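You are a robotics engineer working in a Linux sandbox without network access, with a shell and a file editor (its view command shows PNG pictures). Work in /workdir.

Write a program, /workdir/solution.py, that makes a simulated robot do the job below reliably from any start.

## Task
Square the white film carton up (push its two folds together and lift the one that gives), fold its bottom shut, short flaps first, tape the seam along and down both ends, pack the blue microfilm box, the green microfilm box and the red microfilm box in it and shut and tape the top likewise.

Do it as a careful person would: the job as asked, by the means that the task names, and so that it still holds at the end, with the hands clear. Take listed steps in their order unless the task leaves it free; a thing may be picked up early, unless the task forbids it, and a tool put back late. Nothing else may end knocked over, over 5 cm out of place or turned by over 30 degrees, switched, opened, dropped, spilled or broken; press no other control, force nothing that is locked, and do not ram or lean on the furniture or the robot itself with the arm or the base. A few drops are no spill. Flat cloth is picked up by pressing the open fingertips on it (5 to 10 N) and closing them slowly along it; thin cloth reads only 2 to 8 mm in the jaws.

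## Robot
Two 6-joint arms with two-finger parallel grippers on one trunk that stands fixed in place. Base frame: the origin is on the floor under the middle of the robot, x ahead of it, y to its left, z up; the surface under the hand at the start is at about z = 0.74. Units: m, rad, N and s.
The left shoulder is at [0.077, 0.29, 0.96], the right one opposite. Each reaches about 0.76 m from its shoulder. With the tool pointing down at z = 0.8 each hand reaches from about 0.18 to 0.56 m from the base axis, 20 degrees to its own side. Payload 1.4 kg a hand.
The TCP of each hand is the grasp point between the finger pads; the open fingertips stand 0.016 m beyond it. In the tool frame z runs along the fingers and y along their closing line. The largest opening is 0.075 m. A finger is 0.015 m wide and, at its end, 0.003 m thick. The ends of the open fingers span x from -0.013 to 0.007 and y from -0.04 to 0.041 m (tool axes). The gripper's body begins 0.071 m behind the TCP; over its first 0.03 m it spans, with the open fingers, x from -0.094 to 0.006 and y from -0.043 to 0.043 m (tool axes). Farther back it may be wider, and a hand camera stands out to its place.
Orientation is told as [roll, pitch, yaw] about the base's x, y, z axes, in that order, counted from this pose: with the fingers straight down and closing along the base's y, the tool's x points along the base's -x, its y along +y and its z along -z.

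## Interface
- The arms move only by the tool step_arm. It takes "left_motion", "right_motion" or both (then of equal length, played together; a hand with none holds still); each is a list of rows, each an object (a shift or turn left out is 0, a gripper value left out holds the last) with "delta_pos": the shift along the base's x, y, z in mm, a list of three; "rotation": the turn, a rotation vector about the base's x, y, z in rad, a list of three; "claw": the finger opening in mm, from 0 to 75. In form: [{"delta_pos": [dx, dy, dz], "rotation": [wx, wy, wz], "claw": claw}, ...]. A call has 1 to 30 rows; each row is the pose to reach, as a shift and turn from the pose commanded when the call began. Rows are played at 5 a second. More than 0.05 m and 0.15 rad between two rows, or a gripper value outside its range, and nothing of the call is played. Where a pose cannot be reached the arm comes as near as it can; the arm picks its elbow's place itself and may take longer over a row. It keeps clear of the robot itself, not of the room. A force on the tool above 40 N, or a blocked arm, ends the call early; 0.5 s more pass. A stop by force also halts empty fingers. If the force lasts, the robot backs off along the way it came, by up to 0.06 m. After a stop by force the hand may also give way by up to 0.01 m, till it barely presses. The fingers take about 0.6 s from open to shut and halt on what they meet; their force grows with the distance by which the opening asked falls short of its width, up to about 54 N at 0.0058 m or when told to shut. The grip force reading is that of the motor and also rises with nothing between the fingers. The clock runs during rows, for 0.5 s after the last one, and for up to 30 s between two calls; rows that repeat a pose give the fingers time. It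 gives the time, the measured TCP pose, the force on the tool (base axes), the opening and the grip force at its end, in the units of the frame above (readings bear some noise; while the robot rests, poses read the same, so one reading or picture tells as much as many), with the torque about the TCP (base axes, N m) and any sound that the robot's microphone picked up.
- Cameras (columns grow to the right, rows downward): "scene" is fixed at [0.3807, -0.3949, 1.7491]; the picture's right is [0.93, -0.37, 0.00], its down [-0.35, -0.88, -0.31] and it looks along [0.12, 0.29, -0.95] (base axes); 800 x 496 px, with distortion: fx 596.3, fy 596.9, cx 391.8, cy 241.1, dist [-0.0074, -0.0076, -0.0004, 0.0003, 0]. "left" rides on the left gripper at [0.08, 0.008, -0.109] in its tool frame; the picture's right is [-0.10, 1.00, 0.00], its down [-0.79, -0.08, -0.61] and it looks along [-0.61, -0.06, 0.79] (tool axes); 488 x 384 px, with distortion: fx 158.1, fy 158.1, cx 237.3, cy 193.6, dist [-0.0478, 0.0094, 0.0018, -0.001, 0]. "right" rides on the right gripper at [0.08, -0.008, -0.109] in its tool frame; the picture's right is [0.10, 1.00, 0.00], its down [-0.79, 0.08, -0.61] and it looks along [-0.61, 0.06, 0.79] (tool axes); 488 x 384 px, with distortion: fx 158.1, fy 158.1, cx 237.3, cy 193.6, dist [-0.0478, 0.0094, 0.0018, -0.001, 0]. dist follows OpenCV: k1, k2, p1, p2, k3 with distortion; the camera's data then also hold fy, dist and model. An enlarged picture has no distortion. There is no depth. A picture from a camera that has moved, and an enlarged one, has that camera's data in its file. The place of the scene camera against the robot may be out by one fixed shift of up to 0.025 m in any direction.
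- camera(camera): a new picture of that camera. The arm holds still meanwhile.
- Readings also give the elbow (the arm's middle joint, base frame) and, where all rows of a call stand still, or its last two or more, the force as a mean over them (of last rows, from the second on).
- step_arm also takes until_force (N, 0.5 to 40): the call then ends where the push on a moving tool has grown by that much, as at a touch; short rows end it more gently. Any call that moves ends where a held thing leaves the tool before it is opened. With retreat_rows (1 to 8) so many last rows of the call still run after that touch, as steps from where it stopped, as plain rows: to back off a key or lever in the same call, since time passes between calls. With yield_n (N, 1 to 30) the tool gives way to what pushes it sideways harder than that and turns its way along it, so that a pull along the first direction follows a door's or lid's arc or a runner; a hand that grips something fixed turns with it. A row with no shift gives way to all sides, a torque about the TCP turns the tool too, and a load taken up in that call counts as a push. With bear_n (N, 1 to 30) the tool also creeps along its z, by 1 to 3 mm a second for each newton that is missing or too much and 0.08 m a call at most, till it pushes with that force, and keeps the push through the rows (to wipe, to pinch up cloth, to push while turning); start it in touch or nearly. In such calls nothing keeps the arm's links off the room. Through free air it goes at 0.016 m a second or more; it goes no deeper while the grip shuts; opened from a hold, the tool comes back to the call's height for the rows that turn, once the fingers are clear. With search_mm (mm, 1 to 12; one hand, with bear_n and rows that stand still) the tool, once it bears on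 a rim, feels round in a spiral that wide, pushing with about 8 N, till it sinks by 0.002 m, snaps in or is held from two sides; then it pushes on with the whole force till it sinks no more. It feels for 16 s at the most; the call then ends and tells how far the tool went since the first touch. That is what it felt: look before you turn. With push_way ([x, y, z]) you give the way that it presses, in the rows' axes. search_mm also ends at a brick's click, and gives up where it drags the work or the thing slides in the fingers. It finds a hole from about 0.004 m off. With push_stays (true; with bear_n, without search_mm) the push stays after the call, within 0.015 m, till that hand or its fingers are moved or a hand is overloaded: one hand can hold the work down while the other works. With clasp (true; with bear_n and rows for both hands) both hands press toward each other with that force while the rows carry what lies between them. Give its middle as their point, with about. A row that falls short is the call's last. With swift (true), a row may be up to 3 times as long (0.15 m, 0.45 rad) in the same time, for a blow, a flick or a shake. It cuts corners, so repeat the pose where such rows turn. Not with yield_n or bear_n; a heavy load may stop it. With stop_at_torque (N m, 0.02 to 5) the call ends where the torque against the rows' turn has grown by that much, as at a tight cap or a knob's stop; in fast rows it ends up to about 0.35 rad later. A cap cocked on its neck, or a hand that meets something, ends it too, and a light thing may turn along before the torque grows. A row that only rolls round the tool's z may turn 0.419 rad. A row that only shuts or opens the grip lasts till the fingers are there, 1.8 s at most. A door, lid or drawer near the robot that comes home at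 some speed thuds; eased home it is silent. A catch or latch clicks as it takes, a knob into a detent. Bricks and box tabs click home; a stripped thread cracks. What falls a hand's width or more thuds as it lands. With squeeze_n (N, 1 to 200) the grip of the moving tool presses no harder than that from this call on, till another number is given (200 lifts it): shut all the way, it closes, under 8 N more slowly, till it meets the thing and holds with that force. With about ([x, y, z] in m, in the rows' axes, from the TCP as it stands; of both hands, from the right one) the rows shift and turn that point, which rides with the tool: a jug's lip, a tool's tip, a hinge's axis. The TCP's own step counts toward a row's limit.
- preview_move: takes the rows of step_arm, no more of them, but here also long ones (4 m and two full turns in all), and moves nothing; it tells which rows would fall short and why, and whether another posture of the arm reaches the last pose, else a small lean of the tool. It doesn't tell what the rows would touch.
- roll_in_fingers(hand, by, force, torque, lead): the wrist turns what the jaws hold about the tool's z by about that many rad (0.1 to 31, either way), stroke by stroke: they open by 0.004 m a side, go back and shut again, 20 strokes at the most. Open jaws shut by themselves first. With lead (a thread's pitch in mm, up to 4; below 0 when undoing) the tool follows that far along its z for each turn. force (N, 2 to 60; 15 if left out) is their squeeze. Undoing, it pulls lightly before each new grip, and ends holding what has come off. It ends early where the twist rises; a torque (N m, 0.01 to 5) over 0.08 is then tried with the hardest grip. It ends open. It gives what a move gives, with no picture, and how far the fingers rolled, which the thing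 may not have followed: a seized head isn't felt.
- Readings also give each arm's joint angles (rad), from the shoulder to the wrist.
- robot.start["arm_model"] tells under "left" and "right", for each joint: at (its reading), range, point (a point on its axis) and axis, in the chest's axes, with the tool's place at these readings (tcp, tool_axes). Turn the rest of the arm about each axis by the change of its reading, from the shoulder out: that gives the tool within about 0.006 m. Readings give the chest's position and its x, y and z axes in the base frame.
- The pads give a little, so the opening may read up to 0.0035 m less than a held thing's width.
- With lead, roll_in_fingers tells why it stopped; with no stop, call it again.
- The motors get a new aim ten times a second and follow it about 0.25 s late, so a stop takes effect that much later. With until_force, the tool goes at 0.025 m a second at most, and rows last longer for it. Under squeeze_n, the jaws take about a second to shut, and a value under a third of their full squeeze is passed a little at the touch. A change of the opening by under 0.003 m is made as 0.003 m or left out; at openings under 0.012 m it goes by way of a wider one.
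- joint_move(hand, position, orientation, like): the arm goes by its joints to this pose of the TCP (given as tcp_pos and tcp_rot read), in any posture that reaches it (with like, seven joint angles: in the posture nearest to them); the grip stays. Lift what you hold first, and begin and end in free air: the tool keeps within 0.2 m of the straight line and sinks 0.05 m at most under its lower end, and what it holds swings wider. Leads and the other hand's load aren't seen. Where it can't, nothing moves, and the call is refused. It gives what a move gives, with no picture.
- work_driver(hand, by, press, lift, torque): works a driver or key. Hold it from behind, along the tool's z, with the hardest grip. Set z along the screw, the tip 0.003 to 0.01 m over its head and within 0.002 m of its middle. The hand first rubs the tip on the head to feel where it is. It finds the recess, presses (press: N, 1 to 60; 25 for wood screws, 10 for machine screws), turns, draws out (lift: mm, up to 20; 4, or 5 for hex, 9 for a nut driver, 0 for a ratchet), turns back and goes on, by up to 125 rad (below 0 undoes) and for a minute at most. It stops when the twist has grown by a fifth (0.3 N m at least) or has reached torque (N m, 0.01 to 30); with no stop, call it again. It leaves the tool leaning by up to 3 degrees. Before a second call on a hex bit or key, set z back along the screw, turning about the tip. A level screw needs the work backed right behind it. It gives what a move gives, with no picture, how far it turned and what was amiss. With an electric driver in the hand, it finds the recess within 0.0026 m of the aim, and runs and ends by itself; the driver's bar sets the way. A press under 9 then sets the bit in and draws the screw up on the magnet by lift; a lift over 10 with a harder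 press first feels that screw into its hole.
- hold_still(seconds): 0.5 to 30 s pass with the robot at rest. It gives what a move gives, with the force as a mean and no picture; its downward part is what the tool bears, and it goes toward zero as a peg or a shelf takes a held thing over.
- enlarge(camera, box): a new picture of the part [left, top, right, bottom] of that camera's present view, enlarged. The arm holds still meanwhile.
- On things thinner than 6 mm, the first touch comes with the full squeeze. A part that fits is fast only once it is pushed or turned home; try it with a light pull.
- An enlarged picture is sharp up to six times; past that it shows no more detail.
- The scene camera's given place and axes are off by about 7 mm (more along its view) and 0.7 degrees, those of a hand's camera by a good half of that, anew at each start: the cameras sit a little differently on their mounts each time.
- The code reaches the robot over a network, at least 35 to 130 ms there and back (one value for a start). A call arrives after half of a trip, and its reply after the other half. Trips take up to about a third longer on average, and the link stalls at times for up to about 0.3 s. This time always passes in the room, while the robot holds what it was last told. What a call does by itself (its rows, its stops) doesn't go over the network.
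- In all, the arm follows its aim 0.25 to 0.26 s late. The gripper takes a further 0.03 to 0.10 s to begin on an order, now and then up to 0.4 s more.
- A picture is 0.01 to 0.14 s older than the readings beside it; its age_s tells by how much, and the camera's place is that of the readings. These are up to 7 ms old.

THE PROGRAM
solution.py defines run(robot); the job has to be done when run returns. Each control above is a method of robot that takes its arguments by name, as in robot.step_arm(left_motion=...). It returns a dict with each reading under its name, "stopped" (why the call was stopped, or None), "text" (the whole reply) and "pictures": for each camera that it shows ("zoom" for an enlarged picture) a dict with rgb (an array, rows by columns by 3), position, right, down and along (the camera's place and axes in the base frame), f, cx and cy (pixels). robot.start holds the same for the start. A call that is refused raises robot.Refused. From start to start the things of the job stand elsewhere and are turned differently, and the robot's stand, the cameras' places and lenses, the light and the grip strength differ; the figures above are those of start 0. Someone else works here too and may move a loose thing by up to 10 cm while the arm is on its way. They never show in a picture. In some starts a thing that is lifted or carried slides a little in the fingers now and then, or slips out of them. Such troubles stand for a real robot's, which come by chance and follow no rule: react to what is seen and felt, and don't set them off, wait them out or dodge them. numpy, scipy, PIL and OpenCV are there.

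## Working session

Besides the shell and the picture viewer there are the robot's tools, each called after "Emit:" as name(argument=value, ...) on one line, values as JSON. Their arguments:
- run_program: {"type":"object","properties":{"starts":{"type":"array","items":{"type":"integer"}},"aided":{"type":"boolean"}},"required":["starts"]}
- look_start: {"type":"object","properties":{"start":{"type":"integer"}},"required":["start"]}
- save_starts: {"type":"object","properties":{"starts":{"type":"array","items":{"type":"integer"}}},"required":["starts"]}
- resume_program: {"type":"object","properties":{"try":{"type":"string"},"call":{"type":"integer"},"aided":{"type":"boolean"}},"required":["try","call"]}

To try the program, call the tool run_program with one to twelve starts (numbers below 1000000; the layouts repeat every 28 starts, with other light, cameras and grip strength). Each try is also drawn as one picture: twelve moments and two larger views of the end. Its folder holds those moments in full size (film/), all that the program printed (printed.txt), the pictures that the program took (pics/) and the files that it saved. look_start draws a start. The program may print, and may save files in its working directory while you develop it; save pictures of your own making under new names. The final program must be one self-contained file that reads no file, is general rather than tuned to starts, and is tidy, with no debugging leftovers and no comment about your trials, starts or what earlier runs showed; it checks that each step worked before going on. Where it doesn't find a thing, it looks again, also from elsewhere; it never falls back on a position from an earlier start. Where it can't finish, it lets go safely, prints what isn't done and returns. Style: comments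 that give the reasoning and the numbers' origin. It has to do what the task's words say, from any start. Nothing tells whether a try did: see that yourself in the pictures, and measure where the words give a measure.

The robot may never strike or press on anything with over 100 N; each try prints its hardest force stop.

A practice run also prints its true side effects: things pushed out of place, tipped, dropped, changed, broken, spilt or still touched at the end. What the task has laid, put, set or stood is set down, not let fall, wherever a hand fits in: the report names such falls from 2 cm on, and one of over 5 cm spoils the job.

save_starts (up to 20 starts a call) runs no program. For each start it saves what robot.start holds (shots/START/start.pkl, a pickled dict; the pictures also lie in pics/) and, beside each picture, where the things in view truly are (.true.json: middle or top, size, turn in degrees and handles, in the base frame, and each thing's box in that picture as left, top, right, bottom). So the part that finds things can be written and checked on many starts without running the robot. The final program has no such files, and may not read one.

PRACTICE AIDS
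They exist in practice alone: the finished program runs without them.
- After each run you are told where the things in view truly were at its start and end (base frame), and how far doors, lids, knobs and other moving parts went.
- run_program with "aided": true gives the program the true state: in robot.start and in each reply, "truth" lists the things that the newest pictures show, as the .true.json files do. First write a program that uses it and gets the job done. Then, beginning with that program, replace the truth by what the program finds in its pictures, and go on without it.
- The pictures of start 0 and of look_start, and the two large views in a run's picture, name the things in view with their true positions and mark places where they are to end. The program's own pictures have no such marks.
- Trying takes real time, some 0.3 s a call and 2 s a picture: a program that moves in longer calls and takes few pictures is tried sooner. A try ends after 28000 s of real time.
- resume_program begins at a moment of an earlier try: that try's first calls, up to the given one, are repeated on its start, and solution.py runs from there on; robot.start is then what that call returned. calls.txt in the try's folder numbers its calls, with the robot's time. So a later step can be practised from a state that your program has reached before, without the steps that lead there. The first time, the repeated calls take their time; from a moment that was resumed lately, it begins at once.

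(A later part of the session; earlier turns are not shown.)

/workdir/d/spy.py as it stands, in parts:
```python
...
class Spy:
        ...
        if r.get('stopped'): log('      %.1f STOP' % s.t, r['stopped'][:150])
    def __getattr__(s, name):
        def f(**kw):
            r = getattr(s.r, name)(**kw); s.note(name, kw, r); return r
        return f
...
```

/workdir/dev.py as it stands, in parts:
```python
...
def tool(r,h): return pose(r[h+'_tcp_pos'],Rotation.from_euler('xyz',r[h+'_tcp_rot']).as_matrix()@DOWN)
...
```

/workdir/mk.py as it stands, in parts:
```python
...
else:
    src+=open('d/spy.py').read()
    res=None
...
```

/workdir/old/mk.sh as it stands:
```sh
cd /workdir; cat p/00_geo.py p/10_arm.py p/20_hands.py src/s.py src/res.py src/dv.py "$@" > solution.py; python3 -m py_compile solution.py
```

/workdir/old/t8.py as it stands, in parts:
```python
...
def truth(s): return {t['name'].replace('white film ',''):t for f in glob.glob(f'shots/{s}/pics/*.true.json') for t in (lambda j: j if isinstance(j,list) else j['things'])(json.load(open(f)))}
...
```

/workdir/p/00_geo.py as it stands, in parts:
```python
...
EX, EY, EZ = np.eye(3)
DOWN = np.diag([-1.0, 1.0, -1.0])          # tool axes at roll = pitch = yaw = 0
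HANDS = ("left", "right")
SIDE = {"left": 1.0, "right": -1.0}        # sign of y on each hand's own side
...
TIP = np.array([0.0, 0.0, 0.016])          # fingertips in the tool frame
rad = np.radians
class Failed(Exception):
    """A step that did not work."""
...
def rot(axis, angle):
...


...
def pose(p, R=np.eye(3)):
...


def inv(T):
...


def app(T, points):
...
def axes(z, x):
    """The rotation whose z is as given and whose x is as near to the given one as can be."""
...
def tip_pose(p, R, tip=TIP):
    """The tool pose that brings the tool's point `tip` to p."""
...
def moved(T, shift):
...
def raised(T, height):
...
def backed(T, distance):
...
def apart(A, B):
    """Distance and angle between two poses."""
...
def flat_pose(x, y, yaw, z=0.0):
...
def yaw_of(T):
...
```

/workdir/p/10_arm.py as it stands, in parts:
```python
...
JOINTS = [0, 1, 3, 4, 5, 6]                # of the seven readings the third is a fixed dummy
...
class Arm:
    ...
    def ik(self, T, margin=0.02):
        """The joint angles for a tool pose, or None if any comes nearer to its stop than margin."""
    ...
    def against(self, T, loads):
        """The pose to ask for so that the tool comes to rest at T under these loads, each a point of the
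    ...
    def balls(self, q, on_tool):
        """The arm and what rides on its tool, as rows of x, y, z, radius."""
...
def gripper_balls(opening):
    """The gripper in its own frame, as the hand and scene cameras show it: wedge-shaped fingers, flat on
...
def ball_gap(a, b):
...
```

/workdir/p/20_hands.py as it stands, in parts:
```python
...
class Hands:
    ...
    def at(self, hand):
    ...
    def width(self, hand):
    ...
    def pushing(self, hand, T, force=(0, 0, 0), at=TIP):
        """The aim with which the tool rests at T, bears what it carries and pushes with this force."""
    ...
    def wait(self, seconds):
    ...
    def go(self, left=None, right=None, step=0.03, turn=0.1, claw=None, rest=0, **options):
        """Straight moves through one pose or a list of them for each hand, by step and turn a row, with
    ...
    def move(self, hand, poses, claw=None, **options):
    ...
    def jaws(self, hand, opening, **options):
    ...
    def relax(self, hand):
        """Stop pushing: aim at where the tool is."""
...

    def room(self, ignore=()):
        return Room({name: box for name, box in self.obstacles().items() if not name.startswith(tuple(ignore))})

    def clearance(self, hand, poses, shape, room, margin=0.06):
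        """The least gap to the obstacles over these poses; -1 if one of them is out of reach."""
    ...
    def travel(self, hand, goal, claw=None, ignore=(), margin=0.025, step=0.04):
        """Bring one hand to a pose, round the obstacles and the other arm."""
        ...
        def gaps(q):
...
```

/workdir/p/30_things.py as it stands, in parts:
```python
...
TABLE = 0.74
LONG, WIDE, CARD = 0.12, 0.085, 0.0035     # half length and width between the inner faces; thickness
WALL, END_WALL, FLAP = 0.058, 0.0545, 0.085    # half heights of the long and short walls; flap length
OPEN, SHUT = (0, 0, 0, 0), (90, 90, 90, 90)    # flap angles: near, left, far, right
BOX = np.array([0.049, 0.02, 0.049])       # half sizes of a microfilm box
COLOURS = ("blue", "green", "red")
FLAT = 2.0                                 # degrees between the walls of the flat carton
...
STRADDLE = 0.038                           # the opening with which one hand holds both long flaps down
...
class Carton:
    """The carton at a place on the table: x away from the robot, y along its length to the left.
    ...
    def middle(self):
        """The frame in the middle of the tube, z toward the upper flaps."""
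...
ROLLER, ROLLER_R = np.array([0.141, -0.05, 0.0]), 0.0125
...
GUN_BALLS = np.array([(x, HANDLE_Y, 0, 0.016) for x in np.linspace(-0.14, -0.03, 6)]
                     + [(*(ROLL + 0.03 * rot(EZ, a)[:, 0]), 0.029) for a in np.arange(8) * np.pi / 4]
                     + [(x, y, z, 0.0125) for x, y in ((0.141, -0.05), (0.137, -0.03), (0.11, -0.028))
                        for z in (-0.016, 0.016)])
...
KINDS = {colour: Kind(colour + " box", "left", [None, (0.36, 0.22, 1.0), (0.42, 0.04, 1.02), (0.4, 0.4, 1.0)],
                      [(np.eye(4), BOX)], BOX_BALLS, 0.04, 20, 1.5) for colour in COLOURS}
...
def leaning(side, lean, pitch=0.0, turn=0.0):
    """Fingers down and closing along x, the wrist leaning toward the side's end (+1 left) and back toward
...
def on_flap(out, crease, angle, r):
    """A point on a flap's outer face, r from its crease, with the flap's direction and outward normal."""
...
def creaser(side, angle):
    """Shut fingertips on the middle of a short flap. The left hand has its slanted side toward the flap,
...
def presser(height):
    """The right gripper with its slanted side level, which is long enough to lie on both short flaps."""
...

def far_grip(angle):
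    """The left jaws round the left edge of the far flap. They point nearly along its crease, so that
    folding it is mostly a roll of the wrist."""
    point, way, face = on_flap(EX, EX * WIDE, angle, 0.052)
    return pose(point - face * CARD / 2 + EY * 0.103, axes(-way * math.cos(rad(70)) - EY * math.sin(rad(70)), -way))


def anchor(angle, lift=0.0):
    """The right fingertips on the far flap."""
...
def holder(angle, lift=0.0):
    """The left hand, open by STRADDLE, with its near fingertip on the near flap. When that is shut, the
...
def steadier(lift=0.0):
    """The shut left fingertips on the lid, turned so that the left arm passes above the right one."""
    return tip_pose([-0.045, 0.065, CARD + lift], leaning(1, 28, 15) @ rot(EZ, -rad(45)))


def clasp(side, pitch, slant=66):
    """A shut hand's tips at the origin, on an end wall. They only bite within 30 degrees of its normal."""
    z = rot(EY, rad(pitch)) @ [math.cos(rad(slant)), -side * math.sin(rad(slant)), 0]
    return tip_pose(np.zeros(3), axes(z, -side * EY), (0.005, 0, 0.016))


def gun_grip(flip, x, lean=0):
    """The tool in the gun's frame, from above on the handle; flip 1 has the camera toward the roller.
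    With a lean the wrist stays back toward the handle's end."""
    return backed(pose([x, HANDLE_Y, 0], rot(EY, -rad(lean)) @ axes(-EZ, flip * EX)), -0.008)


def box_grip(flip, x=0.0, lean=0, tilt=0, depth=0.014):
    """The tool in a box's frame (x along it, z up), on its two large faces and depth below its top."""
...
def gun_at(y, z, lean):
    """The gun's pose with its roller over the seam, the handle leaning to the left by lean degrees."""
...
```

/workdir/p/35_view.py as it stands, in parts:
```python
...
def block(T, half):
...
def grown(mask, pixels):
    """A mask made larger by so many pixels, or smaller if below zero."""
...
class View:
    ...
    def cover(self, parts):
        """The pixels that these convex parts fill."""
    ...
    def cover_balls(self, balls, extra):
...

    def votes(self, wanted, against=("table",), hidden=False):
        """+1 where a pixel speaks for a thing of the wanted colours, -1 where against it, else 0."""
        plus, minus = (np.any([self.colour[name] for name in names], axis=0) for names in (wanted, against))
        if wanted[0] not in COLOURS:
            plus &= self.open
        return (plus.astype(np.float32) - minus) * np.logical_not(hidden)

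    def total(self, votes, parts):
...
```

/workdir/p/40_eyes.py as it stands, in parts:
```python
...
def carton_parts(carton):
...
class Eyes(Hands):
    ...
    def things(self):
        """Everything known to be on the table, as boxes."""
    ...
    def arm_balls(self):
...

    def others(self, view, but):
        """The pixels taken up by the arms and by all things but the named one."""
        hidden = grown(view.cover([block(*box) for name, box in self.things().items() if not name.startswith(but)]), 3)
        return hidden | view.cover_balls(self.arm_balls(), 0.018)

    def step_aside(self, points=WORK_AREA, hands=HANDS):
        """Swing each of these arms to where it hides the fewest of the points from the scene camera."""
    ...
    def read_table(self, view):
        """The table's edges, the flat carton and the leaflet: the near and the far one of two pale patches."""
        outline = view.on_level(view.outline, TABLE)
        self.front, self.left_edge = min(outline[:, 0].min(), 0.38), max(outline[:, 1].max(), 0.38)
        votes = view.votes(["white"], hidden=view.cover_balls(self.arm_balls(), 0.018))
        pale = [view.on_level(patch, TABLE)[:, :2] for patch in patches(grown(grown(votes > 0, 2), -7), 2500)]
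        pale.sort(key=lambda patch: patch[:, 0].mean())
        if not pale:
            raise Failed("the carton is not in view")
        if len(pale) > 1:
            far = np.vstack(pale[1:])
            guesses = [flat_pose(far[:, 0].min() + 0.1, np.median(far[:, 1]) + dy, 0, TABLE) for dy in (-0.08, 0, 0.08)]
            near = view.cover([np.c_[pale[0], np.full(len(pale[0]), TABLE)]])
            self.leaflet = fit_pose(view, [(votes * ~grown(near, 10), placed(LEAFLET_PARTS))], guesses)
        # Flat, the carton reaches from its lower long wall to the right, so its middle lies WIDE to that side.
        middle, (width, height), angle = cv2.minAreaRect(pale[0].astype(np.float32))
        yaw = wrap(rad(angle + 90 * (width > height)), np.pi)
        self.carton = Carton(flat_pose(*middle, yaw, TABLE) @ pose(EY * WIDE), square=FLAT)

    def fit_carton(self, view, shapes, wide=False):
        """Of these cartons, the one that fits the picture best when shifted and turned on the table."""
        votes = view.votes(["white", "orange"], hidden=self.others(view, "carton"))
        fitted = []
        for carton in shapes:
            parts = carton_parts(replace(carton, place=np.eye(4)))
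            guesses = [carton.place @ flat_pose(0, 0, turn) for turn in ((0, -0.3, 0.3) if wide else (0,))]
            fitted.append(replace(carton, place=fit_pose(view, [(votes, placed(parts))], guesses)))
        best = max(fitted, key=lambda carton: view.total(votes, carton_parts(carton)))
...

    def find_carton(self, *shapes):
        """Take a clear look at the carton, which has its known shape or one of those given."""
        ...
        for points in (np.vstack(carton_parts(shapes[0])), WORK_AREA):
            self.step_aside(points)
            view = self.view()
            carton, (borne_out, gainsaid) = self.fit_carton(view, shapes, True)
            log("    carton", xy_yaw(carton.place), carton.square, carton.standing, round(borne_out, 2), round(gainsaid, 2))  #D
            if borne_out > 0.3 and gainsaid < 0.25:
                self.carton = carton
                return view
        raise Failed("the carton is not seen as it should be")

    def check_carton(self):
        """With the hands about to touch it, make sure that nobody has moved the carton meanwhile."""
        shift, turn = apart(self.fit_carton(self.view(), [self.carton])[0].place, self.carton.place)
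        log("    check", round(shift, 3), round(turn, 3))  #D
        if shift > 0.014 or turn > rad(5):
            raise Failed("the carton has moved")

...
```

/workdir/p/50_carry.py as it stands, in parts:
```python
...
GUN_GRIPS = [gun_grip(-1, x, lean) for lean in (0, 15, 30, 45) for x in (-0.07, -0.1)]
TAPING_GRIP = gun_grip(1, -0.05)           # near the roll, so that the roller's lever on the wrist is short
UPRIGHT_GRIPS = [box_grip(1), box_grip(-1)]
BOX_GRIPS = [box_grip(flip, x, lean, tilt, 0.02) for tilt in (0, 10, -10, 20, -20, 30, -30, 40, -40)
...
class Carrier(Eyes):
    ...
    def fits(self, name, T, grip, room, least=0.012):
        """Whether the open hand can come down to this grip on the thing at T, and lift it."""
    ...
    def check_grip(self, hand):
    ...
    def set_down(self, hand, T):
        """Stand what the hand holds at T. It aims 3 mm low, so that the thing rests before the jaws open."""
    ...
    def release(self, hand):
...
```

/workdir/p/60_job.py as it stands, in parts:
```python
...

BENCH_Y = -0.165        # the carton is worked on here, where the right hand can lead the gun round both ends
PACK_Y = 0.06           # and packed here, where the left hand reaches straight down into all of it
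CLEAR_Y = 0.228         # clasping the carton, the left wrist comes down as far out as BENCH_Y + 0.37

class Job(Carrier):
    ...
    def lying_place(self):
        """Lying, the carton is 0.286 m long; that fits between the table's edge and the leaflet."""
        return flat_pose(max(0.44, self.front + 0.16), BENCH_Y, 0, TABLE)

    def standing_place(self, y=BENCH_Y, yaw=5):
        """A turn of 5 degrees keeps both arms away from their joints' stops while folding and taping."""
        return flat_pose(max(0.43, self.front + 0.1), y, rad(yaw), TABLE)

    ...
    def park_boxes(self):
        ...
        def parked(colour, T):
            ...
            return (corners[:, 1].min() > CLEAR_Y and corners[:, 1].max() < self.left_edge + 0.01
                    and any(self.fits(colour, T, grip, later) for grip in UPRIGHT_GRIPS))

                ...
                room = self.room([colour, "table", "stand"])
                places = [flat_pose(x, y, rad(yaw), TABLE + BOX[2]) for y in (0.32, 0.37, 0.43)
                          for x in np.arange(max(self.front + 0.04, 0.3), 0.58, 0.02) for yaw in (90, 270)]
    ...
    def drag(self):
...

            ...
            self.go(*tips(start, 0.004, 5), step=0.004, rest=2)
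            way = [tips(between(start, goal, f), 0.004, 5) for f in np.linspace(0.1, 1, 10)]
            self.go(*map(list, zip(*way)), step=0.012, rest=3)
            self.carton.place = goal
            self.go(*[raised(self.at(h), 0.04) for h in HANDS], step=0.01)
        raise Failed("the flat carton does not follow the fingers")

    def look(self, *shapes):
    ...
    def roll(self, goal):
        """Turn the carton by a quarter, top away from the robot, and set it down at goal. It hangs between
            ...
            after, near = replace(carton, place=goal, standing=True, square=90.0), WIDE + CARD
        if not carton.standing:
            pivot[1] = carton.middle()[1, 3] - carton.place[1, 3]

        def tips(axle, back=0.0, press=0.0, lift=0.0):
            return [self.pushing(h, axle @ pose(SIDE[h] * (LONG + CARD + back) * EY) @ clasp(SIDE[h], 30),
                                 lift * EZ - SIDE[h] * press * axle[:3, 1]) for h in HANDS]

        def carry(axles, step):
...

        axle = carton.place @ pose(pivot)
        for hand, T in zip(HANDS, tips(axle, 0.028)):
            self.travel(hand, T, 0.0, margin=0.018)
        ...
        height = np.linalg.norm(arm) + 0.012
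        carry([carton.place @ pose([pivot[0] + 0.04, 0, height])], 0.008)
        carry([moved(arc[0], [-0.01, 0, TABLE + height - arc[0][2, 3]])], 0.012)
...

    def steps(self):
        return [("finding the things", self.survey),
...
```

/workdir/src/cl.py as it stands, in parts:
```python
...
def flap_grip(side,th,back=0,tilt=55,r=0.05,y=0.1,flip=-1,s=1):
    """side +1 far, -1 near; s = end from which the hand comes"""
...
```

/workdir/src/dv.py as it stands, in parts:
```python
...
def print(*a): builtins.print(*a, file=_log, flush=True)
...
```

```bash
cd /workdir && python3 - <<'E'
import re
def sub(f,a,b,n=1):
    s=open(f).read(); assert a in s,(f,a); open(f,'w').write(s.replace(a,b))
sub('p/35_view.py','''    def votes(self, wanted, against=("table",), hidden=False):
        """+1 where a pixel speaks for a thing of the wanted colours, -1 where against it, else 0."""
        plus, minus = (np.any([self.colour[name] for name in names], axis=0) for names in (wanted, against))
        if wanted[0] not in COLOURS:
            plus &= self.open
        return (plus.astype(np.float32) - minus) * np.logical_not(hidden)
''','''    def votes(self, wanted, hidden=False, doubtful=False):
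        """+1 where a pixel speaks for a thing of the wanted colours, -1 where the table shows, else 0."""
        plus = np.any([self.colour[name] for name in wanted], axis=0) & self.open & np.logical_not(doubtful)
        return (plus.astype(np.float32) - self.colour["table"]) * np.logical_not(hidden)
''')
sub('p/40_eyes.py','''    def others(self, view, but):
        """The pixels taken up by the arms and by all things but the named one."""
        hidden = grown(view.cover([block(*box) for name, box in self.things().items() if not name.startswith(but)]), 3)
        return hidden | view.cover_balls(self.arm_balls(), 0.018)
''','''    def carton_votes(self, view):
        """Votes for card, leaving out the arms and the other things. The arms' white covers are wider than
        the balls that stand for them, so white near an arm doesn't count."""
        others = view.cover([block(*box) for name, box in self.things().items() if not name.startswith("carton")])
        arms = self.arm_balls()
        return view.votes(["white", "orange"], grown(others, 3) | view.cover_balls(arms, 0.008),
                          view.cover_balls(arms[arms[:, 3] >= 0.04], 0.04) | view.cover_balls(arms, 0.018))
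''')
sub('p/40_eyes.py','''view.votes(["white"], hidden=view.cover_balls(self.arm_balls(), 0.018))''','''self.carton_votes(view)''')
sub('p/40_eyes.py','''view.votes(["white", "orange"], hidden=self.others(view, "carton"))''','''self.carton_votes(view)''')
sub('p/40_eyes.py','''    def find_carton(self, *shapes):''','''    def find_carton(self, *shapes, hands=HANDS):''')
sub('p/40_eyes.py','''            self.step_aside(points)
''','''            self.step_aside(points, hands)
''')
sub('p/40_eyes.py','''        shift, turn = apart(self.fit_carton(self.view(), [self.carton])[0].place, self.carton.place)
        log("    check", round(shift, 3), round(turn, 3))  #D
        if shift > 0.014 or turn > rad(5):''','''        view = self.view()
        votes, fitted = self.carton_votes(view), self.fit_carton(view, [self.carton])[0]
        gain = view.total(votes, carton_parts(fitted)) - view.total(votes, carton_parts(self.carton))
        shift, turn = apart(fitted.place, self.carton.place)
        log("    check", round(shift, 3), round(turn, 3), round(gain))  #D
        if (shift > 0.012 or turn > rad(4)) and gain > 200:      # pixels; a tenth of the outline, 6 px wide''')
sub('p/50_carry.py','UPRIGHT_GRIPS = [box_grip(1), box_grip(-1)]','''# For packing, the hand is straight and set toward the camera's side, which must pass outside the near flap.
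PACKING_GRIPS = [box_grip(flip, 0.018 * flip) for flip in (1, -1)]''')
sub('p/60_job.py','UPRIGHT_GRIPS','PACKING_GRIPS')
sub('p/60_job.py','BENCH_Y = -0.165 ','BENCH_Y = -0.155 ')
sub('p/60_job.py','CLEAR_Y = 0.228         # clasping the carton, the left wrist comes down as far out as BENCH_Y + 0.37','CLEAR_Y = 0.262         # clasping the carton, the left wrist comes down as far out as BENCH_Y + 0.4')
sub('p/60_job.py','''flat_pose(max(0.44, self.front + 0.16), BENCH_Y, 0, TABLE)''','''flat_pose(max(0.44, self.front + 0.16), BENCH_Y, rad(ROLL_YAW), TABLE)''')
sub('p/60_job.py','''PACK_Y = 0.06 ''','''ROLL_YAW = -4           # degrees; turned so, it is clasped with both wrists well within their range
PACK_Y = 0.06 ''')
sub('p/60_job.py','''step=0.012, rest=3)
            self.carton.place = goal
''','''step=0.012, rest=2)
            self.catch_up(ends)
            self.carton.place = goal
''')
sub('p/60_job.py','''            way = [tips(between''','''            ends = {h: goal @ inv(start) @ self.at(h) for h in HANDS}
            way = [tips(between''')
sub('p/60_job.py',"clasp(SIDE[h], 30)","clasp(SIDE[h], 30 if h == \"left\" else 35)")
sub('p/60_job.py','''        if not carton.standing:
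            pivot[1] = carton.middle()[1, 3] - carton.place[1, 3]
''','')
sub('p/60_job.py','''        axle = carton.place @ pose(pivot)
''','''        # A tube that isn't quite square leans sideways.
        foot = flat_pose(*carton.middle()[:2, 3], yaw_of(carton.place), TABLE)
        axle = foot @ pose(pivot)
''')
sub('p/60_job.py','''carry([carton.place @ pose([pivot[0] + 0.04, 0, height])], 0.008)''','''carry([pose(app(foot, [pivot[0] + 0.04, 0, height]), goal[:3, :3])], 0.008)''')
sub('p/20_hands.py','''    def room(self, ignore=()):''','''    def catch_up(self, ends):
        """Soft arms trail what friction holds back, so add what these hands still lack of their ends."""
        for _ in range(3):
            self.go(**{h: moved(self.aim[h], (T - self.at(h))[:3, 3] * [1, 1, 0]) for h, T in ends.items()},
                    step=0.006, rest=2)

    def room(self, ignore=()):''')
s=open('p/60_job.py').read()
s=s[:s.index('    def steps(self):')]+'''    def slide(self, goal):
        """Draw the standing carton to goal by its left short flap."""
        for _ in range(4):
            start, top = self.carton.place, self.carton.top()
            shift, turn = apart(start, goal)
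            if shift < 0.012 and turn < rad(2.5):
                return
            change, room = goal @ inv(start), self.room(["carton"])
            grips = [top @ flap_grip(flip, pitch) for pitch in (0, 15, 30, 45) for flip in (1, -1)]
            grips = [T for T in grips if self.clearance("left", [T, backed(T, 0.06), change @ T, backed(change @ T, 0.06)],
                                                        gripper_balls(0.04), room, 0.12) > 0.01]
            if not grips:
                raise Failed("the carton is out of the left hand's reach")
            self.travel("left", backed(grips[0], 0.06), 0.04)
            self.check_carton()
            self.move("left", grips[0], step=0.012)
            self.grip_flap("left")
            end = change @ self.at("left")
            self.move("left", change @ grips[0], step=0.012, turn=0.04, rest=2)
            self.catch_up({"left": end})
            self.relax("left")
            self.jaws("left", 0.03)
            self.move("left", backed(self.aim["left"], 0.06), step=0.02)
            self.carton.place = goal
            self.look()
        raise Failed("the carton does not follow the hand")

    def grip_flap(self, hand):
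        self.jaws(hand, 0.0, squeeze_n=30)
        self.wait(0.5)
        log("    flap", self.width(hand))  #D

    def crease(self, most):
        """Fold both short flaps in at once, so that the pushes cancel. Held down for a while, they spring
        back only halfway."""
        top = self.carton.top()

        def tips(*angles):
            return [[top @ creaser(SIDE[h], angle) for angle in angles] for h in HANDS]

        for hand, (T,) in zip(HANDS, tips(-25)):
            self.travel(hand, T, 0.0, margin=0.018)
        self.check_carton()
        self.go(*tips(*np.linspace(-15, most, 13)))
        self.wait(12)
        self.go(*tips(*np.linspace(most, 45, 7)))
        self.go(*[raised(T, 0.05) for T, in tips(40)])
        self.carton.upper = (0, 52, 0, 52)

    def close(self):
        """Shut the upper flaps, the short ones first. The left hand stays on them till they are taped."""
        self.crease(108 if self.carton.lower == OPEN else 100)        # with boxes inside they go no deeper
        self.look()
        top = self.carton.top()
        self.travel("left", top @ backed(far_grip(0), 0.06), 0.03, margin=0.018)
        self.travel("right", top @ presser(0.08), 0.0, margin=0.015)
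        self.check_carton()
        self.move("right", top @ presser(-0.004), step=0.01, rest=1)
        self.move("left", top @ far_grip(0), step=0.01)
        self.grip_flap("left")
        # From about 40 degrees on, the far flap itself keeps the short ones down.
        self.move("left", [top @ far_grip(angle) for angle in range(5, 46, 5)])
        self.move("right", top @ presser(0.09), step=0.02)
        self.move("left", [top @ far_grip(angle) for angle in range(50, 71, 5)])
        self.carton.upper = (0, 90, 68, 90)
        self.travel("right", top @ anchor(68, 0.025), margin=0.012)
        self.move("right", self.pushing("right", top @ anchor(68), -3 * EZ), step=0.008)
        self.jaws("left", 0.014)
        self.move("left", raised(top @ backed(far_grip(68), 0.06), 0.004), step=0.012)
        self.move("right", [self.pushing("right", top @ anchor(angle), -force * EZ)
                            for angle, force in ((75, 6), (82, 8), (90, 14))], step=0.006, rest=2)
        self.carton.upper = (0, 90, 90, 90)
        log("    anchor", app(inv(top) @ self.at("right"), TIP))  #D
        self.travel("left", raised(top @ holder(-10), 0.04), STRADDLE, margin=0.012)
        self.move("left", top @ holder(-10), step=0.012)
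        self.move("left", [self.pushing("left", top @ holder(angle), -top[:3, :3] @ on_flap(-EX, 0, angle, 0)[2] * force)
                           for angle, force in [(a, 3) for a in range(0, 90, 6)] + [(90, 8), (90, 16)]], step=0.008, rest=2)
        self.carton.upper = SHUT
        log("    holder", app(inv(top) @ self.at("left"), TIP))  #D
        self.move("right", raised(top @ anchor(90), 0.05), step=0.01)
        self.find_carton(hands=["right"])
        log("    holder", app(inv(self.carton.top()) @ self.at("left"), TIP))  #D

    def tape(self):
        """Lead the gun's roller up the right end wall, along the seam and down the left end wall."""
        self.take("gun", lambda T: TAPING_GRIP)
        _, grip, park = self.held["right"]
        top = self.carton.top()
        roller = app(inv(grip), ROLLER)
        offset = np.zeros(3)               # where the roller is read, less where it truly is

        def aim(y, z, lean, along=0.0, down=0.0):
            return self.pushing("right", top @ moved(gun_at(y, z, lean), offset) @ grip,
                                top[:3, :3] @ [0, along, -down], roller)

        def lead(*points, step=0.006):
            self.move("right", [aim(*point) for point in points], step=step, turn=0.05, rest=1)

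        def press(*point):
            """The roller is far out from the wrist, so its true place is found by pressing it on."""
            axis = 1 if point[3] else 2
            for _ in range(2):
                lead(point)
                offset[axis] = app(inv(top) @ self.at("right"), roller)[axis] - point[axis - 1]
                log("    offset", offset, self.reply["right_ft_force"])  #D
            lead(point)

        wall, lid = LONG + CARD + ROLLER_R, CARD + ROLLER_R
        self.travel("right", top @ gun_at(-wall - 0.045, -0.055, -25) @ grip, margin=0.02, step=0.03)
        self.wait(0.5)  #D
        self.view(), self.view("right"), self.view("left"), self.robot.dev_gun(top @ gun_at(-wall - 0.045, -0.055, -25), top)  #D
        lead((-wall - 0.01, -0.055, -25))
        press(-wall, -0.055, -25, 5.5, 0)
        lead((-wall, 0, -20, 5.5), (-wall + 0.002, lid, -10, 3), (-LONG, lid + 0.003, 5))
        press(-0.105, lid, 15, 0, 5)
        lead((-0.05, lid, 15, 0, 5))
        self.view()  #D
        # The tape now holds the flaps, and the left hand gets out of the way.
        self.move("left", [top @ holder(90), top @ holder(90, 0.04)], step=0.01)
        self.travel("left", pose([0.3, 0.4, 1.02], DOWN), 0.0)
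        lead((0.08, lid, 15, 0, 5), (0.108, lid, 45, 0, 5), (0.112, lid, 80, 0, 4))
        self.view()  #D
        # The carton would slide away from the roller on its end wall, so the left hand comes back on the lid.
        self.travel("left", top @ steadier(0.03), margin=0.018)
        self.move("left", [top @ steadier(), self.pushing("left", top @ steadier(), -13 * EZ)], step=0.006, rest=1)
        lead((LONG + 0.006, lid, 85, 0, 1), (wall, 0.003, 90, -1))
        press(wall, -0.012, 95, -5.5, 0)
        # Tipped back, the gun brings its blade to the tape, which parts as the gun is drawn away.
        lead((wall, -0.055, 95, -5.5), (wall, -0.055, 80, -4), (wall + 0.004, -0.055, 68, -4), (wall + 0.035, -0.055, 70))
        lead((wall + 0.07, -0.01, 45), step=0.012)
        self.move("left", [top @ steadier(), top @ steadier(0.04)], step=0.01)
        self.travel("left", pose([0.3, 0.4, 1.02], DOWN))
        self.set_down("right", park)
        self.look()

    def pack(self):
        """Stand the boxes side by side across the carton."""
        for colour, y in zip(COLOURS, (-0.062, 0, 0.062)):
            if colour in self.packed:
                continue

            def choose(T):
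                room = self.room([colour])
                return max(PACKING_GRIPS, key=lambda grip: self.fits(colour, T, grip, room))

            self.take(colour, choose)
            grip = self.held["left"][1]
            slot = self.carton.place @ flat_pose(-0.016, y, np.pi * (grip[0, 0] > 0), 2 * CARD + BOX[2])
            above = raised(slot @ grip, 2 * WALL + FLAP + 0.02)
            self.travel("left", above, margin=0.018, step=0.03)
            self.check_carton()
            self.check_grip("left")
            self.move("left", self.pushing("left", raised(slot @ grip, 0.03)), step=0.015)
            self.move("left", self.pushing("left", raised(slot @ grip, -0.002)), step=0.006, rest=2)
            log("    in", app(inv(slot @ grip), self.at("left")[:3, 3]), self.reply["left_ft_force"])  #D
            self.release("left")
            self.jaws("left", 0.052)
            self.packed.append(colour)
            self.move("left", raised(slot @ grip, 0.15), step=0.02)
            self.view("left")  #D

    def return_gun(self):
        self.shift("gun", GUN_GRIPS, [self.gun_home])
        for hand in HANDS:
            self.travel(hand, pose([0.27, SIDE[hand] * 0.38, 1.04], DOWN))
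        self.view()  #D

    def steps(self):
        return [("finding the things", self.survey),
                ("moving the tape gun aside", self.park_gun),
                ("moving the boxes aside", self.park_boxes),
                ("pulling the flat carton into reach", self.drag),
                ("squaring the carton", self.square),
                ("standing it bottom up", lambda: self.roll(self.standing_place(yaw=ROLL_YAW))),
                ("lining it up", lambda: self.slide(self.standing_place())),
                ("folding the bottom shut", self.close),
                ("taping the bottom", self.tape),
                ("laying it on its side", lambda: self.roll(self.lying_place())),
                ("standing it upright", lambda: self.roll(self.standing_place(yaw=ROLL_YAW))),
                ("drawing it to the boxes", lambda: self.slide(self.standing_place(PACK_Y, 0))),
                ("packing the boxes", self.pack),
                ("drawing it back", lambda: self.slide(self.standing_place())),
                ("folding the top shut", self.close),
                ("taping the top", self.tape),
                ("putting the tape gun back", self.return_gun)]
'''
open('p/60_job.py','w').write(s)
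sub('p/30_things.py','def far_grip(angle):','''def flap_grip(flip, pitch):
    """The left jaws from above on the middle of the left short flap, the wrist back toward the robot."""
    return pose([0, LONG + CARD / 2, FLAP - 0.02], rot(EY, -rad(pitch)) @ axes(-EZ, flip * EX))


def far_grip(angle):''')
sub('d/spy.py','    def __getattr__(s, name):','''    def dev_gun(s, G, top):
        t = s.truth.get('red tape gun')
        if t: log('    gun true-believed', app(inv(top), t['centre']) - app(inv(top), G[:3, 3]), t)
    def __getattr__(s, name):''')
E
cat > dry.py <<'E'
# kinematic dry run with perfect perception: reach, clearance and planning for given layouts
exec(open('dev.py').read())
VERB=os.environ.get('V')
def log(*a):
    if VERB: print(*a)
class Refused(Exception): pass
class Fake:
    Refused=Refused
    def __init__(s,st):
        s.start=st; s.r={k:v for k,v in st.items() if k not in('pictures',)}; s.r.update(stopped=None,text=''); s.cmd={h:tool(st,h) for h in HANDS}; s.t=0; s.reset()
    def reset(s): s.m={h:(99,None) for h in HANDS}; s.g={}; s.aa=9
    def dev_gun(s,*a): pass
    def hold_still(s,seconds): s.t+=seconds; return s.r
    def step_arm(s,**k):
        j=s.job; room=j.room(); M={h:k[h+'_motion'] for h in HANDS if h+'_motion' in k}; base=dict(s.cmd); s.r=dict(s.r)
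        for i in range(len(next(iter(M.values())))):
            s.t+=0.2
            for h,rows in M.items():
                w=rows[i]; T=pose(base[h][:3,3]+np.array(w['delta_pos'])/1e3,cv2.Rodrigues(np.array(w['rotation']))[0]@base[h][:3,:3])
                d,a=apart(T,s.cmd[h]); assert d<0.05 and a<0.15,(d,a)
                s.cmd[h]=T; q=A[h].ik(T,-0.5)
                if q is None: raise Failed('unreachable %s %s'%(h,T[:3,3]))
                mm=np.minimum(q-A[h].lo,A[h].hi-q); s.m[h]=min(s.m[h],(round(np.degrees(mm.min())),int(mm.argmin())+1))
                if 'claw' in w: s.r[h+'_width']=max(w['claw']/1e3,getattr(j,'_w',0) if 'squeeze_n' in k else 0)
                s.r[h+'_tcp_pos']=T[:3,3]; s.r[h+'_tcp_rot']=Rotation.from_matrix(T[:3,:3]@DOWN).as_euler('xyz'); s.r[h+'_joint angles']=np.insert(q,2,0)
                B=A[h].balls(q,gripper_balls(s.r[h+'_width'])); n=len(gripper_balls(0))
                keep=np.r_[gripper_balls(0)[:,2]<-0.06,np.ones(len(B)-n,bool)]
                for nme,g in zip(room.names,room.gaps(B[keep])): key=h[0]+':'+nme.split()[0]; s.g[key]=min(s.g.get(key,9),g)
            Bs=[A[h].balls(np.array(s.r[h+'_joint angles'])[JOINTS],gripper_balls(0.02)) for h in HANDS]; s.aa=min(s.aa,ball_gap(*Bs))
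        s.t+=0.5; return s.r
class Dry(Job):
    def view(s,camera='scene'): return s
    def calibrate(s): pass
    def find_carton(s,*shapes,hands=HANDS):
        if shapes: s.carton=shapes[0]
        s.step_aside(np.vstack(carton_parts(s.carton)),hands)
    def check_carton(s): pass
    def check_boxes(s,v): pass
    def survey(s): s.step_aside()
    def take(s,name,choose): s._w=KINDS[name].width; Job.take(s,name,choose); s._w=0
    def catch_up(s,e): pass
    def check_tape(s): pass
    def measure_gun(s,*a): return 0.0
def spot(view,name,near=None): return near
LAY=pickle.load(open('layouts.pkl','rb'))
def dry(n,first=0,last=99,quiet=False):
    L=LAY[n]; r=Fake(start(n)); j=Dry(r); r.job=j; j.front,j.left_edge=L['front'],L['left']; j.leaflet=L['leaflet']; j.carton=Carton(L['carton'],square=FLAT); j.loose=dict(L['loose'])
    for k,(name,step) in enumerate(j.steps()):
        if k>last: break
        r.reset(); t=time.time(); err=''
        try: step()
        except Failed as e: err='FAILED '+str(e)
        g={k:round(v*1e3) for k,v in r.g.items() if v<0.012}
        if k>=first and (not quiet or err or g or min(m[0] for m in r.m.values())<3): print(n,k,name[:22],'t=%.0f cpu=%.1f'%(r.t,time.time()-t),*[r.m[h] for h in HANDS],'arms %.0f'%(r.aa*1e3),g,err)
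        if err: return j
    return j
if __name__=='__main__':
    for n in sys.argv[1].split(',') if sys.argv[1]!='all' else sorted(LAY): dry(int(n),*map(int,sys.argv[2:]))
E
cat > lay.py <<'E'
# collect layouts from runs (belief after survey)
exec(open('dev.py').read())
LAY={}
for d in sorted(glob.glob('runs/*')):
    if os.path.exists(d+'/steps.pkl'):
        f=open(d+'/steps.pkl','rb')
        try:
            a=pickle.load(f); b=pickle.load(f)
        except EOFError: continue
        if a['step']==0:
            s=pickle.loads(b['snapshot']); LAY[int(d.split('start')[1])%28]=dict(front=s['front'],left=s['left_edge'],leaflet=s['leaflet'],carton=s['carton'][1]['place'],loose=s['loose'])
pickle.dump(LAY,open('layouts.pkl','wb')); print(sorted(LAY))
E
python3 lay.py; time python3 dry.py 0
```

```text
[0, 3]
0 0 finding the things t=8 cpu=0.2 (3, 4) (3, 4) arms 215 {} 
0 1 moving the tape gun as t=24 cpu=0.3 (99, None) (5, 4) arms 534 {} 
0 2 moving the boxes aside t=74 cpu=2.2 (4, 4) (99, None) arms 427 {} 
0 3 pulling the flat carto t=99 cpu=0.8 (3, 4) (3, 4) arms 154 {} 
0 4 squaring the carton t=159 cpu=0.6 (5, 4) (8, 4) arms 36 {'r:gun': 4} 
0 5 standing it bottom up t=185 cpu=1.0 (13, 6) (11, 5) arms 70 {} 
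0 6 lining it up t=204 cpu=0.7 (3, 4) (99, None) arms 247 {} 
0 7 folding the bottom shu t=282 cpu=1.5 (5, 4) (3, 4) arms 42 {'l:carton': -13, 'r:carton': -13} 
0 8 taping the bottom t=388 cpu=2.1 (3, 4) (4, 4) arms -19 {'r:green': 9} 
0 9 laying it on its side t=395 cpu=0.2 (8, 4) (99, None) arms 358 {} FAILED a pose is out of the right arm's reach
real	0m10.101s
user	0m9.666s
sys	0m0.587s
```

```bash
cd /workdir && cat > t4.py <<'E'
exec(open('dev.py').read())
def margin(h,T):
    q=A[h].ik(T,-1)
    return -99 if q is None else np.degrees(min((q-A[h].lo).min(),(A[h].hi-q).min(),q[2]-rad(20)))
h='right'
for cy,yaw in ((-0.155,5),(-0.155,3),(-0.145,4)):
  for slant in (66,63):
    for roll in (0,20,40):
      best=[]
      for pitch in range(0,70,5):
        C=lambda b:pose(SIDE[h]*b*EY)@clasp(SIDE[h],pitch,slant)@pose([0,0,0],rot(EZ,rad(roll)))
        M=[round(min(margin(h,flat_pose(x-0.055,cy,rad(yaw),TABLE+0.152)@C(b)) for b in (0.11,0.15))) for x in (0.43,0.45,0.475)]
        best.append((min(M),pitch,M))
      print(cy,yaw,slant,roll,max(best)[1:],[b for b in best if b[1]==35][0][2])
G=TAPING_GRIP; gb=gripper_balls(0.022); bk=inv(G); gun=np.c_[app(bk,GUN_BALLS[:,:3]),GUN_BALLS[:,3]]
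for lower in (OPEN,SHUT):
  W=Carton(flat_pose(0.44,-0.155,rad(5),TABLE),True,lower=lower).top()
  def B(h,T,sh): return A[h].balls(A[h].ik(T,-1),sh)
  for n,L in (('holder',holder(90)),('steadier',steadier())):
    print(n,[(a,round(ball_gap(B('left',W@L,gripper_balls(0.038*(n=='holder'))),B('right',W@gun_at(*a)@G,gb))*1e3),round(ball_gap(B('left',W@L,gripper_balls(0.038*(n=='holder'))),B('right',W@gun_at(*a)@G,gun)[:len(gun)])*1e3)) for a in ([(-0.105,0.016,15),(-0.08,0.016,15),(-0.05,0.016,15),(-0.05,0.016,0),(-0.08,0.016,0)] if n=='holder' else [(0.112,0.016,80),(0.136,0,90),(0.136,-0.055,95),(0.14,-0.055,68),(0.17,-0.055,70),(0.206,-0.01,45),(0.21,-0.055,75)])])
E
python3 t4.py
```

```text
-0.155 5 66 0 (50, [4, 2, 1]) [2, 1, 0]
-0.155 5 66 20 (50, [5, 4, 3]) [4, 3, 2]
-0.155 5 66 40 (50, [7, 6, 5]) [5, 5, 4]
-0.155 5 63 0 (45, [11, 10, 10]) [10, 10, 11]
-0.155 5 63 20 (40, [12, 12, 12]) [11, 12, 12]
-0.155 5 63 40 (40, [14, 14, 14]) [13, 13, 14]
-0.155 3 66 0 (45, [7, 7, 6]) [6, 6, 6]
-0.155 3 66 20 (45, [9, 8, 8]) [7, 7, 7]
-0.155 3 66 40 (45, [10, 10, 10]) [9, 9, 9]
-0.155 3 63 0 (45, [14, 14, 15]) [14, 14, 14]
-0.155 3 63 20 (45, [16, 16, 16]) [15, 14, 14]
-0.155 3 63 40 (45, [17, 17, 18]) [15, 15, 14]
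-0.145 4 66 0 (40, [8, 8, 8]) [7, 7, 7]
-0.145 4 66 20 (45, [10, 10, 9]) [9, 9, 9]
-0.145 4 66 40 (45, [12, 11, 11]) [10, 11, 11]
-0.145 4 63 0 (45, [16, 16, 16]) [14, 14, 13]
-0.145 4 63 20 (45, [17, 17, 17]) [15, 14, 14]
-0.145 4 63 40 (45, [18, 19, 18]) [15, 14, 14]
holder [((-0.105, 0.016, 15), 122, 117), ((-0.08, 0.016, 15), 102, 93), ((-0.05, 0.016, 15), 79, 64), ((-0.05, 0.016, 0), 120, 91), ((-0.08, 0.016, 0), 143, 121)]
steadier [((0.112, 0.016, 80), -9, 21), ((0.136, 0, 90), 33, 41), ((0.136, -0.055, 95), 57, 72), ((0.14, -0.055, 68), 35, 40), ((0.17, -0.055, 70), 55, 68), ((0.206, -0.01, 45), -18, 53), ((0.21, -0.055, 75), 55, 110)]
holder [((-0.105, 0.016, 15), 122, 117), ((-0.08, 0.016, 15), 102, 93), ((-0.05, 0.016, 15), 79, 64), ((-0.05, 0.016, 0), 120, 91), ((-0.08, 0.016, 0), 143, 121)]
steadier [((0.112, 0.016, 80), -9, 21), ((0.136, 0, 90), 33, 41), ((0.136, -0.055, 95), 53, 72), ((0.14, -0.055, 68), 35, 40), ((0.17, -0.055, 70), 58, 68), ((0.206, -0.01, 45), 18, 53), ((0.21, -0.055, 75), 66, 110)]
```

```bash
cd /workdir && cat > t4.py <<'E'
exec(open('dev.py').read())
def margin(h,T):
    q=A[h].ik(T,-1)
    return -99 if q is None else np.degrees(min((q-A[h].lo).min(),(A[h].hi-q).min(),q[2]-rad(20)))
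G=TAPING_GRIP; bk=inv(G); gb=np.vstack([gripper_balls(0.022),np.c_[app(bk,GUN_BALLS[:,:3]),GUN_BALLS[:,3]]])
Ws=[Carton(flat_pose(x,-0.16,rad(3),TABLE),True,lower=lower).top() for lower in (OPEN,SHUT) for x in (0.43,0.475)]
P=[(0.112,0.016,85),(0.136,0,90),(0.136,-0.055,95),(0.14,-0.055,68),(0.2,-0.055,75)]
print([[round(margin('right',W@gun_at(*a)@G)) for a in P] for W in Ws])
RB=[np.vstack([A['right'].balls(A['right'].ik(W@gun_at(*a)@G,-1),gb) for a in P]) for W in Ws]
res=[]
for lean,pitch,roll,x,y in itertools.product((0,10,20,28),(0,10,20,28),(-90,-45,0,45,90),(-0.045,0.045),(-0.04,0,0.03,0.06)):
    if np.hypot(lean,pitch)>30: continue
    L=tip_pose([x,y,CARD],leaning(1,lean,pitch)@rot(EZ,rad(roll)))
    m=min(margin('left',W@L) for W in Ws)
    if m<10: continue
    g=[round(1e3*ball_gap(A['left'].balls(A['left'].ik(W@L),gripper_balls(0)),B)) for W,B in zip(Ws,RB)]
    res.append((min(g),lean,pitch,roll,x,y,round(m),g))
for r in sorted(res)[::-1][:10]: print(r)
E
python3 t4.py
```

```text
[[23, 22, 22, 23, 20], [28, 26, 23, 28, 19], [23, 22, 22, 23, 20], [28, 26, 23, 28, 15]]
(30, 10, 28, -90, -0.045, 0.06, 26, [30, 30, 30, 30])
(23, 20, 20, -90, -0.045, 0.03, 15, [38, 23, 38, 38])
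(21, 20, 20, -45, -0.045, 0.06, 22, [21, 21, 21, 21])
(20, 28, 10, -90, -0.045, 0.03, 14, [20, 20, 20, 20])
(19, 20, 20, -90, -0.045, 0.06, 32, [19, 19, 19, 19])
(16, 20, 20, 0, -0.045, 0.06, 31, [16, 16, 16, 16])
(13, 10, 20, 45, -0.045, 0.06, 21, [18, 16, 13, 18])
(12, 28, 10, 45, -0.045, 0, 19, [21, 12, 21, 21])
(12, 28, 10, 0, -0.045, 0.06, 30, [12, 12, 12, 12])
(11, 20, 20, 45, -0.045, 0.03, 34, [16, 16, 11, 16])
```

```bash
cd /workdir && cat > ed.py <<'E'
def sub(f,a,b):
    import glob
    f=glob.glob('/workdir/p/%s*'%f)[0] if len(f)==2 else f
    s=open(f).read(); assert a in s,(f,a); open(f,'w').write(s.replace(a,b))
def between(f,a,b,new):
    import glob
    f=glob.glob('/workdir/p/%s*'%f)[0] if len(f)==2 else f
    s=open(f).read(); i=s.index(a); j=s.index(b,i) if b else len(s); open(f,'w').write(s[:i]+new+s[j:])
E
python3 - <<'E'
from ed import *
sub('30','tip_pose([-0.045, 0.065, CARD + lift], leaning(1, 28, 15) @ rot(EZ, -rad(45)))','tip_pose([-0.045, 0.06, CARD + lift], leaning(1, 11, 25) @ rot(EZ, -np.pi / 2))')
sub('60','BENCH_Y = -0.155 ','BENCH_Y = -0.16  ')
sub('60','yaw=5):','yaw=3):'); sub('60','A turn of 5','A turn of 3')
sub('60','for y in (0.32, 0.37, 0.43)','for y in (0.35, 0.33, 0.4, 0.45)')
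sub('60','''        def tips(axle, back=0.0, press=0.0, lift=0.0):
            return [self.pushing(h, axle @ pose(SIDE[h] * (LONG + CARD + back) * EY) @ clasp(SIDE[h], 30 if h == "left" else 35),''','''        def tips(axle, back=0.0, press=0.0, lift=0.0):
            return [self.pushing(h, axle @ pose(SIDE[h] * (LONG + CARD + back) * EY) @ clasp(SIDE[h]),''')
between('30','def clasp(','def gun_grip','''def clasp(side):
    """A shut hand's tips at the origin, on an end wall. They only bite within 30 degrees of its normal;
    within that, slant and pitch are those that leave each wrist the most room."""
    slant, pitch = np.radians((66, 30) if side > 0 else (65, 40))
    z = rot(EY, pitch) @ [math.cos(slant), -side * math.sin(slant), 0]
    return tip_pose(np.zeros(3), axes(z, -side * EY), (0.005, 0, 0.016))


''')
sub('60','(0.112, lid, 80, 0, 4))','(0.112, lid, 80, 0, 4), (0.113, lid, 88, 0, 4))')
sub('60','lead((LONG + 0.006, lid, 85, 0, 1)','lead((LONG + 0.006, lid, 88, 0, 1)')
sub('60','lead((wall + 0.07, -0.01, 45), step=0.012)','lead((wall + 0.065, -0.045, 72), step=0.012)')
E
time python3 dry.py 0
```

```text
0 0 finding the things t=8 cpu=0.2 (3, 4) (3, 4) arms 215 {} 
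0 1 moving the tape gun as t=24 cpu=0.2 (99, None) (5, 4) arms 534 {} 
0 2 moving the boxes aside t=75 cpu=2.3 (4, 4) (99, None) arms 427 {} 
0 3 pulling the flat carto t=99 cpu=0.7 (3, 4) (3, 4) arms 154 {} 
0 4 squaring the carton t=160 cpu=0.6 (5, 4) (8, 4) arms 36 {'r:gun': 2} 
0 5 standing it bottom up t=186 cpu=1.0 (13, 6) (13, 5) arms 66 {} 
0 6 lining it up t=207 cpu=0.7 (3, 4) (99, None) arms 251 {} 
0 7 folding the bottom shu t=284 cpu=1.5 (5, 4) (3, 4) arms 42 {'l:carton': -13, 'r:carton': -13} 
0 8 taping the bottom t=364 cpu=1.2 (3, 4) (4, 4) arms 7 {} FAILED a pose is out of reach
real	0m8.997s
user	0m8.788s
sys	0m0.369s
```

```bash
cd /workdir && cat > t4.py <<'E'
exec(open('dev.py').read())
def margin(h,T):
    q=A[h].ik(T,-1)
    return -99 if q is None else np.degrees(min((q-A[h].lo).min(),(A[h].hi-q).min(),q[2]-rad(20)))
G=TAPING_GRIP; roller=app(inv(G),ROLLER); mid=app(inv(G),[0.02,0,0])
P=[(-0.18,-0.055,-25,0,0),(-0.136,-0.055,-25,5.5,0),(-0.136,0,-20,5.5,0),(-0.105,0.016,15,0,5),(0.08,0.016,15,0,5),(0.108,0.016,45,0,5),(0.112,0.016,85,0,4),(0.136,0,90,-1,0),(0.136,-0.012,95,-5.5,0),(0.136,-0.055,95,-5.5,0),(0.14,-0.055,68,-4,0),(0.2,-0.045,72,0,0)]
for cy,yaw in ((-0.16,3),(-0.17,3),(-0.175,2),(-0.18,0),(-0.16,5)):
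  for lower in (OPEN,SHUT):
    for x in (0.43,0.475):
      W=Carton(flat_pose(x,cy,rad(yaw),TABLE),True,lower=lower).top(); o=[]
      for a in P:
        try: o.append(round(margin('right',A['right'].against(W@gun_at(*a[:3])@G,[(mid,-4.3*EZ),(roller,-W[:3,:3]@[0,a[3],-a[4]])]))))
        except Failed: o.append(-99)
      print(cy,yaw,lower[0],x,o)
E
python3 t4.py
```

```text
-0.16 3 0 0.43 [35, 29, 39, 43, 42, 28, 23, 21, 18, 18, 20, 20]
-0.16 3 0 0.475 [38, 37, 46, 49, 47, 34, 28, 25, 20, 20, 25, 22]
-0.16 3 90 0.43 [14, 14, 25, 26, 42, 28, 23, 21, 18, 18, 20, 20]
-0.16 3 90 0.475 [17, 16, 34, 34, 47, 34, 28, 25, 20, 20, 25, 22]
-0.17 3 0 0.43 [36, 30, 40, 43, 43, 29, 24, 22, 19, 19, 21, 21]
-0.17 3 0 0.475 [39, 38, 47, 49, 48, 34, 28, 25, 20, 20, 25, 25]
-0.17 3 90 0.43 [15, 15, 26, 26, 42, 29, 24, 22, 19, 19, 21, 21]
-0.17 3 90 0.475 [17, 17, 34, 34, 48, 34, 28, 25, 20, 20, 25, 25]
-0.175 2 0 0.43 [35, 30, 39, 43, 42, 29, 23, 21, 18, 18, 21, 20]
-0.175 2 0 0.475 [39, 38, 46, 49, 48, 34, 28, 25, 20, 20, 25, 24]
-0.175 2 90 0.43 [14, 14, 25, 26, 42, 29, 23, 21, 18, 18, 21, 20]
-0.175 2 90 0.475 [17, 17, 34, 33, 48, 34, 28, 25, 20, 20, 25, 24]
-0.18 0 0 0.43 [34, 28, 38, 42, 41, 28, 23, 21, 18, 18, 20, 20]
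-0.18 0 0 0.475 [38, 36, 45, 48, 46, 33, 27, 25, 20, 20, 24, 23]
-0.18 0 90 0.43 [14, 14, 24, 25, 41, 28, 23, 21, 18, 18, 20, 20]
-0.18 0 90 0.475 [16, 16, 32, 33, 46, 33, 27, 25, 20, 20, 24, 23]
-0.16 5 0 0.43 [37, 31, 40, 43, 44, 30, 24, 22, 19, 19, 21, 21]
-0.16 5 0 0.475 [39, 40, 48, 50, 50, 35, 29, 25, 20, 20, 26, 25]
-0.16 5 90 0.43 [15, 15, 27, 27, 43, 30, 24, 22, 19, 19, 21, 21]
-0.16 5 90 0.475 [18, 18, 35, 34, 48, 35, 29, 25, 20, 20, 26, 25]
```

```bash
cd /workdir && python3 - <<'E'
from ed import *
sub('dry.py','''    def catch_up(s,e): pass
''','''    def catch_up(s,e): pass
    def pushing(s,hand,T,*a):
        P=Job.pushing(s,hand,T,*a); s.__dict__.setdefault('_c',[]).append((P,T)); s._c=s._c[-60:]; return P
    def at(s,hand):
        X=Job.at(s,hand)
        for P,T in s.__dict__.get('_c',[])[::-1]:
            if np.allclose(P,X,atol=1e-6): return T
        return X
''')
E
time python3 dry.py 0 8
```

```text
0 8 taping the bottom t=388 cpu=2.0 (3, 4) (4, 4) arms 26 {} 
0 9 laying it on its side t=415 cpu=0.7 (8, 4) (6, 4) arms 236 {} 
0 10 standing it upright t=431 cpu=0.3 (13, 6) (13, 5) arms 236 {'r:gun': 11} 
0 11 drawing it to the boxe t=448 cpu=0.5 (20, 6) (99, None) arms 268 {} 
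0 12 packing the boxes t=459 cpu=0.3 (15, 4) (99, None) arms 483 {} FAILED a pose is out of reach
real	0m12.080s
user	0m11.704s
sys	0m0.458s
```

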